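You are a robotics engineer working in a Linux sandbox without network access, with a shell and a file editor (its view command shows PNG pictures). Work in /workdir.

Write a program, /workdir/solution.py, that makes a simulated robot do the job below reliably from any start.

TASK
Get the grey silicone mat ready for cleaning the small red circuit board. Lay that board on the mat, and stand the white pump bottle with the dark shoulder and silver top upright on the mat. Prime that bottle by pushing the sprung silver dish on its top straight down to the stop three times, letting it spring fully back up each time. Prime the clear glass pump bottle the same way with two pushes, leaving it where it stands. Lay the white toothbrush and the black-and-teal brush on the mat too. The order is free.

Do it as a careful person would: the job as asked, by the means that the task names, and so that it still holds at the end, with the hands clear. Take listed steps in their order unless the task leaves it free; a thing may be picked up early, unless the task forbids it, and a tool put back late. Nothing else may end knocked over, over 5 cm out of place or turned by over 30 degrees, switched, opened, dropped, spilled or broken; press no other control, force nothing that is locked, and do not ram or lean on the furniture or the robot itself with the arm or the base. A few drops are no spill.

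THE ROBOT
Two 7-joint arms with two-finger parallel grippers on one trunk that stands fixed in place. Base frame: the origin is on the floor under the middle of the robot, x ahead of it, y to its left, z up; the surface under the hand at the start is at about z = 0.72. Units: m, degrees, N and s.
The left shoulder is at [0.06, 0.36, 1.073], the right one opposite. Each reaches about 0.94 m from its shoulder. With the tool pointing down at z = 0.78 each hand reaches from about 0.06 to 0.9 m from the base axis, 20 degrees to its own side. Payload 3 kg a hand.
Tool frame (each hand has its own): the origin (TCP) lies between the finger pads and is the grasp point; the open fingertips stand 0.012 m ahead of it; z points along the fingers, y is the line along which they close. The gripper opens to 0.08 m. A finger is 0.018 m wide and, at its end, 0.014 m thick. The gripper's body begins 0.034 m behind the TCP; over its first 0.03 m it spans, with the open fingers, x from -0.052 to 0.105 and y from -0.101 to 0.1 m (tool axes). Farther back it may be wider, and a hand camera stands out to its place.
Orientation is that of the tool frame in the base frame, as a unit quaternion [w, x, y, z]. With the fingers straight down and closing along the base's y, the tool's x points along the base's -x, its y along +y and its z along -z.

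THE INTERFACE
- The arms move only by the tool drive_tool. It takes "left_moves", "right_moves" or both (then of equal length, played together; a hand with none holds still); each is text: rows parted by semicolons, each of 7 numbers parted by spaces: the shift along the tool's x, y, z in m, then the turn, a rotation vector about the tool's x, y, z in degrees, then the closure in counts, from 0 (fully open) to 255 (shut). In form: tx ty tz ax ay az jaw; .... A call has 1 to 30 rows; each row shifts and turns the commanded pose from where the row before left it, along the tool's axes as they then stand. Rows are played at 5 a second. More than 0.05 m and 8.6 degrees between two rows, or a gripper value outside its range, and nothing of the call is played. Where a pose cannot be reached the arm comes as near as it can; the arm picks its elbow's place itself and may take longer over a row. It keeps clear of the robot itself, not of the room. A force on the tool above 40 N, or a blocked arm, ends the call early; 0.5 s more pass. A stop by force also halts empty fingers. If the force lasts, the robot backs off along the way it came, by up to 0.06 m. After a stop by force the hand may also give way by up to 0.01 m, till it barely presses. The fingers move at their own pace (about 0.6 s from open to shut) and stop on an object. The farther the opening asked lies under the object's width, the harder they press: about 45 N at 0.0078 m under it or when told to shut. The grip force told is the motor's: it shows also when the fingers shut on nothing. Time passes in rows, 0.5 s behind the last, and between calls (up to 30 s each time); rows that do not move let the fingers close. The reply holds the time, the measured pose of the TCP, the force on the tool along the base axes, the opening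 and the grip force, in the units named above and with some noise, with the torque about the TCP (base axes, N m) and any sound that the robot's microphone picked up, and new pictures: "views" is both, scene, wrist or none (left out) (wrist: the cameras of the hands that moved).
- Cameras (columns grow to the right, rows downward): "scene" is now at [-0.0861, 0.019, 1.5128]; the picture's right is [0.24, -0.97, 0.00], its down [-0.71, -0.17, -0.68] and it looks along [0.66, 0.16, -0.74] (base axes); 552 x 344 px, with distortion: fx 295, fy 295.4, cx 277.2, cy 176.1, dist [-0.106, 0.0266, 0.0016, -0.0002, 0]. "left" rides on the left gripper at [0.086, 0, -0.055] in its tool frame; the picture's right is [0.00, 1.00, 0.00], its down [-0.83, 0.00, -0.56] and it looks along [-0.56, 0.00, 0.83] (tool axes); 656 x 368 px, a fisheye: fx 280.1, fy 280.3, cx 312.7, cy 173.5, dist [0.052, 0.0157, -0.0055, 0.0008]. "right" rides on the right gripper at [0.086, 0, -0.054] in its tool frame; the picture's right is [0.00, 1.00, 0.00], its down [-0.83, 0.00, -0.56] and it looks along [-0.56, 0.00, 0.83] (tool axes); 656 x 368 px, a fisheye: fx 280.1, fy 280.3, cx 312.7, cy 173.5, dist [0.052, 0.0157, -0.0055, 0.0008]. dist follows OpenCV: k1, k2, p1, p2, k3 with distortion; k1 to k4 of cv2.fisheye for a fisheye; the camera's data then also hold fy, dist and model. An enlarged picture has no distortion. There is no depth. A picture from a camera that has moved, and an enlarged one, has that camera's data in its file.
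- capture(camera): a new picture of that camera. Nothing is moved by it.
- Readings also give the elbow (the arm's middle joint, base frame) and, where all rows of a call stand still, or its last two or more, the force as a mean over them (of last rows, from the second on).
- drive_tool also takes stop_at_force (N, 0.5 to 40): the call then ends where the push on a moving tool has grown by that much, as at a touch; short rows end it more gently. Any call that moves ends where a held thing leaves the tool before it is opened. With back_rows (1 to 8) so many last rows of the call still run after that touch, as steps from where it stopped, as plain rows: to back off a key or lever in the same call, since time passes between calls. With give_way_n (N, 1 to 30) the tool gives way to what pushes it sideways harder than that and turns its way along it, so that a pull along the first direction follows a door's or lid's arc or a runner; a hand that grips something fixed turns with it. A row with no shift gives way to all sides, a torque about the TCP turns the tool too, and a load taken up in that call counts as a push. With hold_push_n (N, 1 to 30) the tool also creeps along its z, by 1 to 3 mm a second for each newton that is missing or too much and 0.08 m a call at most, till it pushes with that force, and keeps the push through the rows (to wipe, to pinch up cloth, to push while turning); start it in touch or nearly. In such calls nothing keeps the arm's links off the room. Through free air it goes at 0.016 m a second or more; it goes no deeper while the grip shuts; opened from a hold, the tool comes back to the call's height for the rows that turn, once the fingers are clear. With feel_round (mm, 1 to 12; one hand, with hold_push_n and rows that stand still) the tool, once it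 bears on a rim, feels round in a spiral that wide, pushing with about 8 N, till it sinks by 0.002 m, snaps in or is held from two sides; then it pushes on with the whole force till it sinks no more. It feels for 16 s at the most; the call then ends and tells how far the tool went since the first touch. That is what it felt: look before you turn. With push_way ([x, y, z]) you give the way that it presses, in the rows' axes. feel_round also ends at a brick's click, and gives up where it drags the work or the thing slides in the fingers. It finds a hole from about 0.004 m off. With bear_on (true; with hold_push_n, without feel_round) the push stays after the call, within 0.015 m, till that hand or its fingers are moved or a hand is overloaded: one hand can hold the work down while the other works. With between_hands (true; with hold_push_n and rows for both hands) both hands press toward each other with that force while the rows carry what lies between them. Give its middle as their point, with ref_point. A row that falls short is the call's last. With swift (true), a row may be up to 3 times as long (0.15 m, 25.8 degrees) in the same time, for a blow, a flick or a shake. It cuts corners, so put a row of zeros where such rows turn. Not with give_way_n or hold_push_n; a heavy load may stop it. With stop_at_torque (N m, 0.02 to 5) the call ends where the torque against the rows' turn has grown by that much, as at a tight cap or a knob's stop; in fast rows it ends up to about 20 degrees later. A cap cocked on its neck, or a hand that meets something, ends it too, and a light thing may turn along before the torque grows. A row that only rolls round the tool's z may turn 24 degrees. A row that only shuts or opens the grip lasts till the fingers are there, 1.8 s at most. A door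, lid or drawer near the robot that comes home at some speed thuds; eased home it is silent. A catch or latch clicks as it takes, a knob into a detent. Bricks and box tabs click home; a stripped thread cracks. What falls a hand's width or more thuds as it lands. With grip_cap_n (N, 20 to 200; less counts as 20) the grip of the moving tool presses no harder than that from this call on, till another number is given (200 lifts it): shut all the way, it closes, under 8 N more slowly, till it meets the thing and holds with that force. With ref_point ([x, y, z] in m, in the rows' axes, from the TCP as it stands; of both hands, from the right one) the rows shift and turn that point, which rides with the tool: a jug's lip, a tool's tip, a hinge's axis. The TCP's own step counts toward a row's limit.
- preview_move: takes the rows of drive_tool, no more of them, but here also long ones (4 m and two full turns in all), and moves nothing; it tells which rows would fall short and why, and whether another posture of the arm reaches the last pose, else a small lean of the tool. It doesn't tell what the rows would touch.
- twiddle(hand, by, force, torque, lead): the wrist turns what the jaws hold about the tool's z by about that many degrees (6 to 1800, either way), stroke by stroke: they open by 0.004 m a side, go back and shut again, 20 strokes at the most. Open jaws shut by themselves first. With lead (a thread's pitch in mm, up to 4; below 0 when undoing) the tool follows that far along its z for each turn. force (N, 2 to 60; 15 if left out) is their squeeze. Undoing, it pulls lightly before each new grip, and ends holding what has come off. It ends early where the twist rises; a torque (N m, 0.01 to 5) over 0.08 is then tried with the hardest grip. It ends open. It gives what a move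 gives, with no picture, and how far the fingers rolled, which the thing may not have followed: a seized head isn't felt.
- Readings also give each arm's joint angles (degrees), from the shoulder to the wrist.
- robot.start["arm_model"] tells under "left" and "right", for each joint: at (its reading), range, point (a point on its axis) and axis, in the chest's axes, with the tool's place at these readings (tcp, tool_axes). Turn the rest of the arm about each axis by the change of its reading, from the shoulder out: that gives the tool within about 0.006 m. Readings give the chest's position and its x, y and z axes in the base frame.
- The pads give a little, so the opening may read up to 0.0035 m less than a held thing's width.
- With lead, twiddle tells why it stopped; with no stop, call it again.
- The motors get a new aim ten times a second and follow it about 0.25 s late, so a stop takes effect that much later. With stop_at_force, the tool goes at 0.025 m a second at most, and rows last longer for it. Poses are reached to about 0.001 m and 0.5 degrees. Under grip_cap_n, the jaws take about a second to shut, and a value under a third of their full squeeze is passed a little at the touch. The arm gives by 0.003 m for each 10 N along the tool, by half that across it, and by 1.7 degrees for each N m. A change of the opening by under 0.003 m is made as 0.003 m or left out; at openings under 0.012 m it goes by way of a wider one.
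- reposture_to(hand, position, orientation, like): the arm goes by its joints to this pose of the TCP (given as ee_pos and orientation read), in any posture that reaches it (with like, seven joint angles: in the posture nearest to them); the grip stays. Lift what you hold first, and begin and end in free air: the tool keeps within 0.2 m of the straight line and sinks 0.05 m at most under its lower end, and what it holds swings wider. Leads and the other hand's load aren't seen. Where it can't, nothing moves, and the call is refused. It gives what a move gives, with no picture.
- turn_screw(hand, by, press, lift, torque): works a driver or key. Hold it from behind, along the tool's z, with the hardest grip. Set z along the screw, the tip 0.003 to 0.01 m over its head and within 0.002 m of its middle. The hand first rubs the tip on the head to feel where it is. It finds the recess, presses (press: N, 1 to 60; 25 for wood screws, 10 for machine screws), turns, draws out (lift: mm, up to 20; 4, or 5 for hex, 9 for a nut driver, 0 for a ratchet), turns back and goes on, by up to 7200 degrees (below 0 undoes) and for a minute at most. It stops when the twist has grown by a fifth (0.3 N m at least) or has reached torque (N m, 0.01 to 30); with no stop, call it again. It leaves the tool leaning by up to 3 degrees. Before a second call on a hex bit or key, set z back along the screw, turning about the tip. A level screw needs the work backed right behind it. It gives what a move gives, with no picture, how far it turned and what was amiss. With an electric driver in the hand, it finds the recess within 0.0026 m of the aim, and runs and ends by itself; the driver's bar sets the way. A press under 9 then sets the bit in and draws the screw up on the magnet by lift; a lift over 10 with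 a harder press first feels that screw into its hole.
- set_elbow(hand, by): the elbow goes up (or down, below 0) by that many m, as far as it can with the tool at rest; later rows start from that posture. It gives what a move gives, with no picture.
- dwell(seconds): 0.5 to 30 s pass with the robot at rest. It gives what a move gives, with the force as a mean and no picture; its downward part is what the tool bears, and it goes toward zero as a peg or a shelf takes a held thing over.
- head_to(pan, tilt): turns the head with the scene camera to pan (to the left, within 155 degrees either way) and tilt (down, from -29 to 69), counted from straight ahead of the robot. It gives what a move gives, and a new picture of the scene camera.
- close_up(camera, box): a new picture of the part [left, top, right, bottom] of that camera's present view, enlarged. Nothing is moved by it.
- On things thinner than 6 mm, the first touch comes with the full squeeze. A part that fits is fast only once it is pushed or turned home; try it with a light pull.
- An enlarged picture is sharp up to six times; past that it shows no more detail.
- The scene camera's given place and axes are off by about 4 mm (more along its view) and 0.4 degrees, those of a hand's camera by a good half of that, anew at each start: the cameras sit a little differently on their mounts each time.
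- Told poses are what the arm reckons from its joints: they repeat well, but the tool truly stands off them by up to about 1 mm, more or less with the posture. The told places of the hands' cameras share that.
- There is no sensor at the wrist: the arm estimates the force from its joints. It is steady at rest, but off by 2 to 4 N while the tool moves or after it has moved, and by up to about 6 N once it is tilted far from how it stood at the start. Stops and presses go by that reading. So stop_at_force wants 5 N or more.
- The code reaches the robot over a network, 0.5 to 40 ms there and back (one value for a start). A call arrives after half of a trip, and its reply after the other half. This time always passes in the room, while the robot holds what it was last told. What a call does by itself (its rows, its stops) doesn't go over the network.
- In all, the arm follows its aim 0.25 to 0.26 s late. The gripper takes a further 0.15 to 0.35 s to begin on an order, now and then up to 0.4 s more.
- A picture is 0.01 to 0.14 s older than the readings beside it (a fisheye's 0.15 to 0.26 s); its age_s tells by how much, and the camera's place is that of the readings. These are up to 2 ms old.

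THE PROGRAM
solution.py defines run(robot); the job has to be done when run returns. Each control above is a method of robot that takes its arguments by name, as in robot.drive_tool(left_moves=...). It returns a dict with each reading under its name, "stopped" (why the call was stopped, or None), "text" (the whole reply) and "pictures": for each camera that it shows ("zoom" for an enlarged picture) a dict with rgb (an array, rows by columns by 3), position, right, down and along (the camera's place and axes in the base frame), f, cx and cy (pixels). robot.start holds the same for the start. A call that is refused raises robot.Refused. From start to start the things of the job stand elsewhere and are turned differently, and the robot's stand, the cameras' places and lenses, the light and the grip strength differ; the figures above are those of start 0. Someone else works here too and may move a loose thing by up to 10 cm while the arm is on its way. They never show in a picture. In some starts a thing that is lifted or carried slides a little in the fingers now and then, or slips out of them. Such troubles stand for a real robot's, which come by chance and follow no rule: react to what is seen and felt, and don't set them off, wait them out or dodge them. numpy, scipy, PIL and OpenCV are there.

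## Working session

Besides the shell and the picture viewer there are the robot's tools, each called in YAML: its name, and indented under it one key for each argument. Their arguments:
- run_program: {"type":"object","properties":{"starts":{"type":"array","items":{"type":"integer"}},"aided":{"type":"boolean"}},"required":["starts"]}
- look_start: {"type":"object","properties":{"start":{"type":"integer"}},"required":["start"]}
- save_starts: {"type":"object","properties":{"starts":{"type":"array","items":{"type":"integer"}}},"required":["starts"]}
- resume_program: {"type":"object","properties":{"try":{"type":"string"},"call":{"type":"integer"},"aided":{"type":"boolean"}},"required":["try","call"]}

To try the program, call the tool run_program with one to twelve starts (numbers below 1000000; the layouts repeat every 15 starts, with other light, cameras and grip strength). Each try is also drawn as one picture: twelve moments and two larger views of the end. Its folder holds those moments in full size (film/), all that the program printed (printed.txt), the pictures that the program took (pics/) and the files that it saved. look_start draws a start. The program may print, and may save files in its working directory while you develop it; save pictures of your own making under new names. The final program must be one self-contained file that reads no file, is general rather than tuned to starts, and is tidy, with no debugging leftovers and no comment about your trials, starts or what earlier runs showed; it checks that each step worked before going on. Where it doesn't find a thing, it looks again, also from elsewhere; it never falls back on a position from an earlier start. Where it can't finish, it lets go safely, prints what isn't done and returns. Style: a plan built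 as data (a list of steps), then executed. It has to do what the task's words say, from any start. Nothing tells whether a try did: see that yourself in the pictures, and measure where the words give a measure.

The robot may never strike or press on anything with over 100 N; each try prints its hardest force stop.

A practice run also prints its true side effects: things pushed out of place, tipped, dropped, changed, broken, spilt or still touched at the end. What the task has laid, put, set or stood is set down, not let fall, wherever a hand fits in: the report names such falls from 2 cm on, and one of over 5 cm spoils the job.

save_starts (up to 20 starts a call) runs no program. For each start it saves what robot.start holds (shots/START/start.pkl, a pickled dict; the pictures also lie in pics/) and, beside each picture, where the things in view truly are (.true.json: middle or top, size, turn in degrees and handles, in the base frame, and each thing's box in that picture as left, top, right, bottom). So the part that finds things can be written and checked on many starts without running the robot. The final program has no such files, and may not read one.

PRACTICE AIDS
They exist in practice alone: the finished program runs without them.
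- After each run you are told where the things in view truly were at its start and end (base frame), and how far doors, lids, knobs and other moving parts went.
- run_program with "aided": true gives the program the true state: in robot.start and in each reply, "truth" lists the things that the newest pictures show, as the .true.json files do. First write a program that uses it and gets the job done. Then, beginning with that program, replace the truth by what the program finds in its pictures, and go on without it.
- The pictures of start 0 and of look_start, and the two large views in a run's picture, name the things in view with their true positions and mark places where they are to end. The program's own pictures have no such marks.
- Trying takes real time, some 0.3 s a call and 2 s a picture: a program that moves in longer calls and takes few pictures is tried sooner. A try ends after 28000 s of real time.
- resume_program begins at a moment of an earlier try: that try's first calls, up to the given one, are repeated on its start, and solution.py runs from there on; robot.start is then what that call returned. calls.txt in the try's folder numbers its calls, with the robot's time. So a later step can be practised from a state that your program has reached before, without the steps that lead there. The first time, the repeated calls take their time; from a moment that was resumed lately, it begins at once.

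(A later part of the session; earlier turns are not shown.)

run_program:
  starts: [16,17,18,19,21,23,24,27]
  aided: true

```text
start 16: the program ran to its end; ended at 454 s after 174 calls; force stops 1, the hardest at 40 N; side effects: none; picture: runs/008_start16/film.png
truly, at the start (base frame, m): charger board middle [0.559, 0.011, 0.728], turned -8.0 degrees; silicone work mat middle [0.651, -0.426, 0.722], turned -90.0 degrees; alcohol pump bottle middle [0.748, 0.104, 0.766], turned -127.0 degrees; pump bottle dish middle [0.748, 0.104, 0.835], slid to -0.0 (shut 0.0, open 0.006); glass dispenser dish middle [0.785, -0.185, 0.841], slid to -0.0 (shut 0.0, open 0.006); cleaning toothbrush middle [0.638, 0.123, 0.727], turned 85.0 degrees; detail brush middle [0.629, 0.284, 0.727], turned 147.0 degrees; video microscope middle [0.521, -0.534, 1.011], slid to -0.0 (shut -0.02, open 0.02); focus knob middle [0.638, -0.511, 0.993], turned to -0.3 degrees (shut -180.0, open 180.0); video cable middle [0.611, -0.532, 1.161]; zoom ring middle [0.513, -0.529, 0.943], turned to 0.0 degrees (shut 0.0, open 120.0); camera power lead middle [0.559, -0.577, 1.089]; microscope head arm middle [0.673, -0.486, 0.951], turned to -0.0 degrees (shut -35.0, open 35.0); ring light lead middle [0.59, -0.494, 0.902]; microscope boom link middle [0.775, -0.437, 0.95], turned to -0.0 degrees (shut -18.0, open 4.0); ring light knob middle [0.483, -0.559, 0.867], turned to 180.0 degrees (shut 0.0, open 270.0)
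truly, at the end (base frame, m): charger board middle [0.601, -0.235, 0.731], turned 0.0 degrees; silicone work mat middle [0.651, -0.426, 0.722], turned -90.0 degrees; alcohol pump bottle middle [0.618, -0.134, 0.77], turned -127.0 degrees; pump bottle dish middle [0.618, -0.134, 0.838], slid to -0.0 (shut 0.0, open 0.006); glass dispenser dish middle [0.785, -0.185, 0.841], slid to -0.0 (shut 0.0, open 0.006); cleaning toothbrush middle [0.481, -0.305, 0.73], turned 90.0 degrees; detail brush middle [0.499, -0.17, 0.73], turned 105.0 degrees; video cable middle [0.611, -0.532, 1.161]; camera power lead middle [0.559, -0.577, 1.089]; video microscope middle [0.521, -0.534, 1.011], slid to -0.0 (shut -0.02, open 0.02); zoom ring middle [0.513, -0.529, 0.943], turned to 0.0 degrees (shut 0.0, open 120.0)
truly, parts that move: pump bottle dish slides from 0 (shut) to 6 (open) mm: -0 at the start, -0 to 6 on the way, -0 at the end; glass dispenser dish slides from 0 (shut) to 6 (open) mm: -0 at the start, -0 to 6 on the way, -0 at the end; video microscope slides from -20 (shut) to 20 (open) mm: -0 at the start, -0 to -0 on the way, -0 at the end; focus knob turns from -180 (shut) to 180 (open) degrees: -0.3 at the start, -0.3 to -0.3 on the way, -0.3 at the end; zoom ring turns from 0 (shut) to 120 (open) degrees: 0 at the start, 0 to 0 on the way, 0 at the end; microscope head arm turns from -35 (shut) to 35 (open) degrees: -0 at the start, -0 to -0 on the way, -0 at the end; microscope boom link turns from -18 (shut) to 4 (open) degrees: -0 at the start, -0 to -0 on the way, -0 at the end; ring light knob turns from 0 (shut) to 270 (open) degrees: 180 at the start, 180 to 180 on the way, 180 at the end

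start 17: the program ran to its end; ended at 366 s after 155 calls; force stops 0; side effects: none; picture: runs/008_start17/film.png
truly, at the start (base frame, m): charger board middle [0.471, -0.075, 0.728], turned 166.0 degrees; silicone work mat middle [0.601, -0.476, 0.722], turned -90.0 degrees; alcohol pump bottle middle [0.709, 0.028, 0.766], turned 16.0 degrees; pump bottle dish middle [0.709, 0.028, 0.835], slid to -0.0 (shut 0.0, open 0.006); glass dispenser dish middle [0.735, -0.235, 0.841], slid to -0.0 (shut 0.0, open 0.006); cleaning toothbrush middle [0.434, 0.219, 0.727], turned 107.0 degrees; detail brush middle [0.556, 0.067, 0.727], turned -143.0 degrees; microscope boom link middle [0.725, -0.487, 0.95], turned to -0.0 degrees (shut -18.0, open 4.0); microscope head arm middle [0.623, -0.536, 0.951], turned to -0.0 degrees (shut -35.0, open 35.0); focus knob middle [0.588, -0.561, 0.993], turned to -0.3 degrees (shut -180.0, open 180.0); head lock knob middle [0.65, -0.567, 0.994], turned to 0.0 degrees (shut 0.0, open 180.0); microscope boom middle [0.811, -0.322, 0.92], turned to 0.0 degrees (shut -4.0, open 18.0); video cable middle [0.561, -0.582, 1.161]; ring light lead middle [0.54, -0.544, 0.902]; air hose middle [0.902, 0.199, 0.986]; video microscope middle [0.471, -0.584, 1.011], slid to -0.0 (shut -0.02, open 0.02)
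truly, at the end (base frame, m): charger board middle [0.567, -0.176, 0.731], turned 180.0 degrees; silicone work mat middle [0.601, -0.476, 0.722], turned -90.0 degrees; alcohol pump bottle middle [0.49, -0.247, 0.77], turned 16.0 degrees; pump bottle dish middle [0.49, -0.247, 0.838], slid to -0.0 (shut 0.0, open 0.006); glass dispenser dish middle [0.735, -0.235, 0.841], slid to -0.0 (shut 0.0, open 0.006); cleaning toothbrush middle [0.429, -0.266, 0.73], turned 90.0 degrees; detail brush middle [0.561, -0.277, 0.73], turned -151.0 degrees; video cable middle [0.561, -0.582, 1.161]; camera power lead middle [0.509, -0.627, 1.089]; video microscope middle [0.471, -0.584, 1.011], slid to -0.0 (shut -0.02, open 0.02); focus knob middle [0.588, -0.561, 0.993], turned to -0.3 degrees (shut -180.0, open 180.0); zoom ring middle [0.463, -0.579, 0.943], turned to 0.0 degrees (shut 0.0, open 120.0)
truly, parts that move: pump bottle dish slides from 0 (shut) to 6 (open) mm: -0 at the start, -0 to 6 on the way, -0 at the end; glass dispenser dish slides from 0 (shut) to 6 (open) mm: -0 at the start, -0 to 6 on the way, -0 at the end; microscope boom link turns from -18 (shut) to 4 (open) degrees: -0 at the start, -0 to -0 on the way, -0 at the end; microscope head arm turns from -35 (shut) to 35 (open) degrees: -0 at the start, -0 to -0 on the way, -0 at the end; focus knob turns from -180 (shut) to 180 (open) degrees: -0.3 at the start, -0.3 to -0.3 on the way, -0.3 at the end; head lock knob turns from 0 (shut) to 180 (open) degrees: 0 at the start, 0 to 0 on the way, 0 at the end; microscope boom turns from -4 (shut) to 18 (open) degrees: 0 at the start, 0 to 0 on the way, 0 at the end; video microscope slides from -20 (shut) to 20 (open) mm: -0 at the start, -0 to -0 on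 the way, -0 at the end

start 18: the program ran to its end; ended at 328 s after 136 calls; force stops 0; side effects: none; picture: runs/008_start18/film.png
truly, at the start (base frame, m): charger board middle [0.375, 0.025, 0.728], turned -34.0 degrees; silicone work mat middle [0.551, -0.526, 0.722], turned -90.0 degrees; alcohol pump bottle middle [0.624, 0.049, 0.766], turned 179.0 degrees; pump bottle dish middle [0.624, 0.049, 0.835], slid to -0.0 (shut 0.0, open 0.006); glass dispenser dish middle [0.685, -0.285, 0.841], slid to -0.0 (shut 0.0, open 0.006); cleaning toothbrush middle [0.457, 0.292, 0.727], turned 73.0 degrees; detail brush middle [0.587, 0.154, 0.727], turned -21.0 degrees; video cable middle [0.512, -0.632, 1.161]; focus knob middle [0.538, -0.611, 0.993], turned to -0.3 degrees (shut -180.0, open 180.0); air hose middle [0.852, 0.149, 0.986]; microscope head arm middle [0.573, -0.586, 0.951], turned to -0.0 degrees (shut -35.0, open 35.0); head lock knob middle [0.6, -0.617, 0.994], turned to 0.0 degrees (shut 0.0, open 180.0); video microscope middle [0.421, -0.634, 1.011], slid to -0.0 (shut -0.02, open 0.02); microscope boom link middle [0.676, -0.537, 0.95], turned to -0.0 degrees (shut -18.0, open 4.0); camera power lead middle [0.46, -0.677, 1.089]; pump bottle pump cap middle [0.624, 0.049, 0.811], turned 179.0 degrees
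truly, at the end (base frame, m): charger board middle [0.468, -0.251, 0.731], turned -45.0 degrees; silicone work mat middle [0.551, -0.526, 0.722], turned -90.0 degrees; alcohol pump bottle middle [0.568, -0.304, 0.77], turned 178.0 degrees; pump bottle dish middle [0.568, -0.304, 0.838], slid to -0.0 (shut 0.0, open 0.006); glass dispenser dish middle [0.685, -0.285, 0.841], slid to -0.0 (shut 0.0, open 0.006); cleaning toothbrush middle [0.379, -0.294, 0.73], turned 90.0 degrees; detail brush middle [0.48, -0.353, 0.73], turned -15.0 degrees; video cable middle [0.512, -0.632, 1.161]; camera power lead middle [0.46, -0.677, 1.089]; video microscope middle [0.421, -0.634, 1.011], slid to -0.0 (shut -0.02, open 0.02); focus knob middle [0.538, -0.611, 0.993], turned to -0.3 degrees (shut -180.0, open 180.0)
truly, parts that move: pump bottle dish slides from 0 (shut) to 6 (open) mm: -0 at the start, -0 to 6 on the way, -0 at the end; glass dispenser dish slides from 0 (shut) to 6 (open) mm: -0 at the start, -0 to 6 on the way, -0 at the end; focus knob turns from -180 (shut) to 180 (open) degrees: -0.3 at the start, -0.3 to -0.3 on the way, -0.3 at the end; microscope head arm turns from -35 (shut) to 35 (open) degrees: -0 at the start, -0 to -0 on the way, -0 at the end; head lock knob turns from 0 (shut) to 180 (open) degrees: 0 at the start, 0 to 0 on the way, 0 at the end; video microscope slides from -20 (shut) to 20 (open) mm: -0 at the start, -0 to -0 on the way, -0 at the end; microscope boom link turns from -18 (shut) to 4 (open) degrees: -0 at the start, -0 to -0 on the way, -0 at the end; voltage knob turns from 0 (shut) to 270 (open) degrees: 0 at the start, 0 to 0 on the way, 0 at the end

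start 19: the program ran to its end; ended at 350 s after 140 calls; force stops 0; side effects: none; picture: runs/008_start19/film.png
truly, at the start (base frame, m): charger board middle [0.579, 0.048, 0.728], turned -173.0 degrees; silicone work mat middle [0.701, -0.476, 0.722], turned -90.0 degrees; alcohol pump bottle middle [0.79, 0.086, 0.766], turned -80.0 degrees; pump bottle dish middle [0.79, 0.086, 0.835], slid to -0.0 (shut 0.0, open 0.006); glass dispenser dish middle [0.835, -0.235, 0.841], slid to -0.0 (shut 0.0, open 0.006); cleaning toothbrush middle [0.562, 0.208, 0.727], turned -100.0 degrees; detail brush middle [0.666, 0.275, 0.727], turned 19.0 degrees; video microscope middle [0.571, -0.584, 1.011], slid to -0.0 (shut -0.02, open 0.02); zoom ring middle [0.563, -0.579, 0.943], turned to 0.0 degrees (shut 0.0, open 120.0); ring light lead middle [0.64, -0.544, 0.902]; focus knob middle [0.688, -0.561, 0.993], turned to -0.3 degrees (shut -180.0, open 180.0); microscope head arm middle [0.723, -0.536, 0.951], turned to -0.0 degrees (shut -35.0, open 35.0); video cable middle [0.661, -0.582, 1.161]; camera power lead middle [0.609, -0.627, 1.089]; pump bottle pump cap middle [0.79, 0.086, 0.811], turned -80.0 degrees; ring light knob middle [0.533, -0.609, 0.867], turned to 180.0 degrees (shut 0.0, open 270.0)
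truly, at the end (base frame, m): charger board middle [0.631, -0.285, 0.731], turned -166.0 degrees; silicone work mat middle [0.701, -0.476, 0.722], turned -90.0 degrees; alcohol pump bottle middle [0.55, -0.235, 0.77], turned -81.0 degrees; pump bottle dish middle [0.55, -0.235, 0.838], slid to -0.0 (shut 0.0, open 0.006); glass dispenser dish middle [0.835, -0.235, 0.841], slid to -0.0 (shut 0.0, open 0.006); cleaning toothbrush middle [0.53, -0.373, 0.73], turned -90.0 degrees; detail brush middle [0.589, -0.167, 0.73], turned -1.0 degrees; video cable middle [0.661, -0.582, 1.161]; camera power lead middle [0.609, -0.627, 1.089]; video microscope middle [0.571, -0.584, 1.011], slid to -0.0 (shut -0.02, open 0.02)
truly, parts that move: pump bottle dish slides from 0 (shut) to 6 (open) mm: -0 at the start, -0 to 6 on the way, -0 at the end; glass dispenser dish slides from 0 (shut) to 6 (open) mm: -0 at the start, -0 to 6 on the way, -0 at the end; video microscope slides from -20 (shut) to 20 (open) mm: -0 at the start, -0 to -0 on the way, -0 at the end; zoom ring turns from 0 (shut) to 120 (open) degrees: 0 at the start, 0 to 0 on the way, 0 at the end; focus knob turns from -180 (shut) to 180 (open) degrees: -0.3 at the start, -0.3 to -0.3 on the way, -0.3 at the end; microscope head arm turns from -35 (shut) to 35 (open) degrees: -0 at the start, -0 to -0 on the way, -0 at the end; ring light knob turns from 0 (shut) to 270 (open) degrees: 180 at the start, 180 to 180 on the way, 180 at the end; microscope boom turns from -4 (shut) to 18 (open) degrees: 0 at the start, 0 to 0 on the way, 0 at the end

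start 21: the program ran to its end; ended at 336 s after 137 calls; force stops 1, the hardest at 40 N; side effects: none; picture: runs/008_start21/film.png
truly, at the start (base frame, m): charger board middle [0.581, 0.22, 0.728], turned 95.0 degrees; silicone work mat middle [0.751, -0.326, 0.722], turned -90.0 degrees; alcohol pump bottle middle [0.821, 0.272, 0.766], turned 0.0 degrees; pump bottle dish middle [0.821, 0.272, 0.835], slid to -0.0 (shut 0.0, open 0.006); glass dispenser dish middle [0.885, -0.085, 0.841], slid to -0.0 (shut 0.0, open 0.006); cleaning toothbrush middle [0.781, 0.397, 0.727], turned -10.0 degrees; detail brush middle [0.732, 0.192, 0.727], turned 99.0 degrees; video microscope middle [0.621, -0.434, 1.011], slid to -0.0 (shut -0.02, open 0.02); video cable middle [0.711, -0.432, 1.161]; zoom ring middle [0.613, -0.429, 0.943], turned to 0.0 degrees (shut 0.0, open 120.0); camera power lead middle [0.659, -0.477, 1.089]; focus knob middle [0.738, -0.411, 0.993], turned to -0.3 degrees (shut -180.0, open 180.0); ring light lead middle [0.691, -0.394, 0.902]; pump bottle pump cap middle [0.821, 0.272, 0.811], turned 0.0 degrees; microscope head arm middle [0.773, -0.386, 0.951], turned to -0.0 degrees (shut -35.0, open 35.0); head lock knob middle [0.8, -0.417, 0.994], turned to 0.0 degrees (shut 0.0, open 180.0)
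truly, at the end (base frame, m): charger board middle [0.673, -0.054, 0.731], turned 135.0 degrees; silicone work mat middle [0.751, -0.326, 0.722], turned -90.0 degrees; alcohol pump bottle middle [0.602, -0.223, 0.77], turned -16.0 degrees; pump bottle dish middle [0.602, -0.223, 0.838], slid to -0.0 (shut 0.0, open 0.006); glass dispenser dish middle [0.885, -0.085, 0.841], slid to -0.0 (shut 0.0, open 0.006); cleaning toothbrush middle [0.701, -0.124, 0.73], turned 15.0 degrees; detail brush middle [0.583, -0.081, 0.73], turned 90.0 degrees; video cable middle [0.711, -0.432, 1.161]; camera power lead middle [0.659, -0.477, 1.089]; video microscope middle [0.621, -0.434, 1.011], slid to -0.0 (shut -0.02, open 0.02)
truly, parts that move: pump bottle dish slides from 0 (shut) to 6 (open) mm: -0 at the start, -0 to 6 on the way, -0 at the end; glass dispenser dish slides from 0 (shut) to 6 (open) mm: -0 at the start, -0 to 6 on the way, -0 at the end; video microscope slides from -20 (shut) to 20 (open) mm: -0 at the start, -0 to -0 on the way, -0 at the end; zoom ring turns from 0 (shut) to 120 (open) degrees: 0 at the start, 0 to 0 on the way, 0 at the end; focus knob turns from -180 (shut) to 180 (open) degrees: -0.3 at the start, -0.3 to -0.3 on the way, -0.3 at the end; microscope head arm turns from -35 (shut) to 35 (open) degrees: -0 at the start, -0 to -0 on the way, -0 at the end; head lock knob turns from 0 (shut) to 180 (open) degrees: 0 at the start, 0 to 0 on the way, 0 at the end; microscope boom turns from -4 (shut) to 18 (open) degrees: 0 at the start, 0 to 0 on the way, 0 at the end

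start 23: the program ran to its end; ended at 430 s after 171 calls; force stops 1, the hardest at 40 N; side effects: none; picture: runs/008_start23/film.png
truly, at the start (base frame, m): charger board middle [0.638, 0.106, 0.728], turned 80.0 degrees; silicone work mat middle [0.651, -0.426, 0.722], turned -90.0 degrees; alcohol pump bottle middle [0.74, 0.099, 0.766], turned -92.0 degrees; pump bottle dish middle [0.74, 0.099, 0.835], slid to -0.0 (shut 0.0, open 0.006); glass dispenser dish middle [0.785, -0.185, 0.841], slid to -0.0 (shut 0.0, open 0.006); cleaning toothbrush middle [0.617, 0.043, 0.727], turned -179.0 degrees; detail brush middle [0.579, 0.403, 0.727], turned 165.0 degrees; focus knob middle [0.638, -0.511, 0.993], turned to -0.3 degrees (shut -180.0, open 180.0); microscope head arm middle [0.673, -0.486, 0.951], turned to -0.0 degrees (shut -35.0, open 35.0); video microscope middle [0.521, -0.534, 1.011], slid to -0.0 (shut -0.02, open 0.02); video cable middle [0.611, -0.532, 1.161]; ring light lead middle [0.59, -0.494, 0.902]; head lock knob middle [0.7, -0.517, 0.994], turned to 0.0 degrees (shut 0.0, open 180.0); microscope boom link middle [0.775, -0.437, 0.95], turned to -0.0 degrees (shut -18.0, open 4.0); zoom ring middle [0.513, -0.529, 0.943], turned to 0.0 degrees (shut 0.0, open 120.0); camera power lead middle [0.559, -0.577, 1.089]
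truly, at the end (base frame, m): charger board middle [0.613, -0.245, 0.731], turned 30.0 degrees; silicone work mat middle [0.651, -0.426, 0.722], turned -90.0 degrees; alcohol pump bottle middle [0.501, -0.213, 0.77], turned -92.0 degrees; pump bottle dish middle [0.501, -0.213, 0.838], slid to -0.0 (shut 0.0, open 0.006); glass dispenser dish middle [0.785, -0.185, 0.841], slid to -0.0 (shut 0.0, open 0.006); cleaning toothbrush middle [0.582, -0.105, 0.73], turned 179.0 degrees; detail brush middle [0.579, -0.155, 0.73], turned 164.0 degrees; video cable middle [0.611, -0.532, 1.161]; camera power lead middle [0.559, -0.577, 1.089]; video microscope middle [0.521, -0.534, 1.011], slid to -0.0 (shut -0.02, open 0.02); zoom ring middle [0.513, -0.529, 0.943], turned to 0.0 degrees (shut 0.0, open 120.0)
truly, parts that move: pump bottle dish slides from 0 (shut) to 6 (open) mm: -0 at the start, -0 to 6 on the way, -0 at the end; glass dispenser dish slides from 0 (shut) to 6 (open) mm: -0 at the start, -0 to 6 on the way, -0 at the end; focus knob turns from -180 (shut) to 180 (open) degrees: -0.3 at the start, -0.3 to -0.3 on the way, -0.3 at the end; microscope head arm turns from -35 (shut) to 35 (open) degrees: -0 at the start, -0 to -0 on the way, -0 at the end; video microscope slides from -20 (shut) to 20 (open) mm: -0 at the start, -0 to -0 on the way, -0 at the end; head lock knob turns from 0 (shut) to 180 (open) degrees: 0 at the start, 0 to 0 on the way, 0 at the end; microscope boom link turns from -18 (shut) to 4 (open) degrees: -0 at the start, -0 to -0 on the way, -0 at the end; zoom ring turns from 0 (shut) to 120 (open) degrees: 0 at the start, 0 to 0 on the way, 0 at the end

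start 24: the program ran to its end; ended at 405 s after 154 calls; force stops 0; side effects: none; picture: runs/008_start24/film.png
truly, at the start (base frame, m): charger board middle [0.381, 0.03, 0.728], turned 87.0 degrees; silicone work mat middle [0.451, -0.626, 0.722], turned -90.0 degrees; alcohol pump bottle middle [0.564, -0.124, 0.766], turned -164.0 degrees; pump bottle dish middle [0.564, -0.124, 0.835], slid to -0.0 (shut 0.0, open 0.006); glass dispenser dish middle [0.585, -0.385, 0.841], slid to -0.0 (shut 0.0, open 0.006); cleaning toothbrush middle [0.477, 0.039, 0.727], turned -64.0 degrees; detail brush middle [0.275, -0.042, 0.727], turned -80.0 degrees; air hose middle [0.752, 0.049, 0.986]; focus knob middle [0.438, -0.711, 0.993], turned to -0.3 degrees (shut -180.0, open 180.0); microscope head arm middle [0.473, -0.686, 0.951], turned to -0.0 degrees (shut -35.0, open 35.0); ring light lead middle [0.391, -0.694, 0.902]; video microscope middle [0.321, -0.734, 1.011], slid to -0.0 (shut -0.02, open 0.02); zoom ring middle [0.313, -0.729, 0.943], turned to 0.0 degrees (shut 0.0, open 120.0); microscope boom link middle [0.576, -0.637, 0.95], turned to -0.0 degrees (shut -18.0, open 4.0); head lock knob middle [0.5, -0.717, 0.994], turned to 0.0 degrees (shut 0.0, open 180.0); video cable middle [0.412, -0.732, 1.161]
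truly, at the end (base frame, m): charger board middle [0.382, -0.33, 0.731], turned 89.0 degrees; silicone work mat middle [0.451, -0.626, 0.722], turned -90.0 degrees; alcohol pump bottle middle [0.47, -0.332, 0.77], turned -164.0 degrees; pump bottle dish middle [0.47, -0.332, 0.838], slid to -0.0 (shut 0.0, open 0.006); glass dispenser dish middle [0.585, -0.384, 0.841], slid to -0.0 (shut 0.0, open 0.006); cleaning toothbrush middle [0.321, -0.4, 0.73], turned -61.0 degrees; detail brush middle [0.44, -0.426, 0.73], turned -136.0 degrees; video cable middle [0.412, -0.732, 1.161]; camera power lead middle [0.36, -0.777, 1.089]
truly, parts that move: pump bottle dish slides from 0 (shut) to 6 (open) mm: -0 at the start, -0 to 6 on the way, -0 at the end; glass dispenser dish slides from 0 (shut) to 6 (open) mm: -0 at the start, -0 to 6 on the way, -0 at the end; focus knob turns from -180 (shut) to 180 (open) degrees: -0.3 at the start, -0.3 to -0.3 on the way, -0.3 at the end; microscope head arm turns from -35 (shut) to 35 (open) degrees: -0 at the start, -0 to -0 on the way, -0 at the end; video microscope slides from -20 (shut) to 20 (open) mm: -0 at the start, -0 to -0 on the way, -0 at the end; zoom ring turns from 0 (shut) to 120 (open) degrees: 0 at the start, 0 to 0 on the way, 0 at the end; microscope boom link turns from -18 (shut) to 4 (open) degrees: -0 at the start, -0 to -0 on the way, -0 at the end; head lock knob turns from 0 (shut) to 180 (open) degrees: 0 at the start, 0 to 0 on the way, 0 at the end

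start 27: the program ran to its end; ended at 337 s after 138 calls; force stops 1, the hardest at 40 N; side effects: none; picture: runs/008_start27/film.png
truly, at the start (base frame, m): charger board middle [0.279, -0.107, 0.728], turned -101.0 degrees; silicone work mat middle [0.451, -0.526, 0.722], turned -90.0 degrees; alcohol pump bottle middle [0.502, -0.03, 0.766], turned -57.0 degrees; pump bottle dish middle [0.502, -0.03, 0.835], slid to -0.0 (shut 0.0, open 0.006); glass dispenser dish middle [0.585, -0.285, 0.841], slid to -0.0 (shut 0.0, open 0.006); cleaning toothbrush middle [0.361, 0.123, 0.727], turned 78.0 degrees; detail brush middle [0.292, 0.062, 0.727], turned -110.0 degrees; pump bottle pump cap middle [0.502, -0.03, 0.811], turned -57.0 degrees; video cable middle [0.412, -0.632, 1.161]; focus knob middle [0.438, -0.611, 0.993], turned to -0.3 degrees (shut -180.0, open 180.0); microscope head arm middle [0.473, -0.586, 0.951], turned to -0.0 degrees (shut -35.0, open 35.0); head lock knob middle [0.5, -0.617, 0.994], turned to 0.0 degrees (shut 0.0, open 180.0); microscope boom link middle [0.576, -0.537, 0.95], turned to -0.0 degrees (shut -18.0, open 4.0); video microscope middle [0.321, -0.634, 1.011], slid to -0.0 (shut -0.02, open 0.02); air hose middle [0.752, 0.149, 0.986]; camera power lead middle [0.36, -0.677, 1.089]
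truly, at the end (base frame, m): charger board middle [0.368, -0.308, 0.731], turned -92.0 degrees; silicone work mat middle [0.451, -0.526, 0.722], turned -90.0 degrees; alcohol pump bottle middle [0.447, -0.28, 0.77], turned -57.0 degrees; pump bottle dish middle [0.447, -0.28, 0.838], slid to -0.0 (shut 0.0, open 0.006); glass dispenser dish middle [0.585, -0.284, 0.841], slid to -0.0 (shut 0.0, open 0.006); cleaning toothbrush middle [0.422, -0.221, 0.73], turned 0.0 degrees; detail brush middle [0.279, -0.277, 0.73], turned -90.0 degrees; video cable middle [0.412, -0.632, 1.161]; camera power lead middle [0.36, -0.677, 1.089]; video microscope middle [0.321, -0.634, 1.011], slid to -0.0 (shut -0.02, open 0.02); focus knob middle [0.438, -0.611, 0.993], turned to -0.3 degrees (shut -180.0, open 180.0); head lock knob middle [0.5, -0.617, 0.994], turned to 0.0 degrees (shut 0.0, open 180.0); microscope head arm middle [0.473, -0.586, 0.951], turned to -0.0 degrees (shut -35.0, open 35.0)
truly, parts that move: pump bottle dish slides from 0 (shut) to 6 (open) mm: -0 at the start, -0 to 6 on the way, -0 at the end; glass dispenser dish slides from 0 (shut) to 6 (open) mm: -0 at the start, -0 to 6 on the way, -0 at the end; focus knob turns from -180 (shut) to 180 (open) degrees: -0.3 at the start, -0.3 to -0.3 on the way, -0.3 at the end; microscope head arm turns from -35 (shut) to 35 (open) degrees: -0 at the start, -0 to -0 on the way, -0 at the end; head lock knob turns from 0 (shut) to 180 (open) degrees: 0 at the start, 0 to 0 on the way, 0 at the end; microscope boom link turns from -18 (shut) to 4 (open) degrees: -0 at the start, -0 to -0 on the way, -0 at the end; video microscope slides from -20 (shut) to 20 (open) mm: -0 at the start, -0 to -0 on the way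, -0 at the end; air up key slides from 0 (shut) to 2 (open) mm: -0 at the start, -0 to -0 on the way, -0 at the end
```

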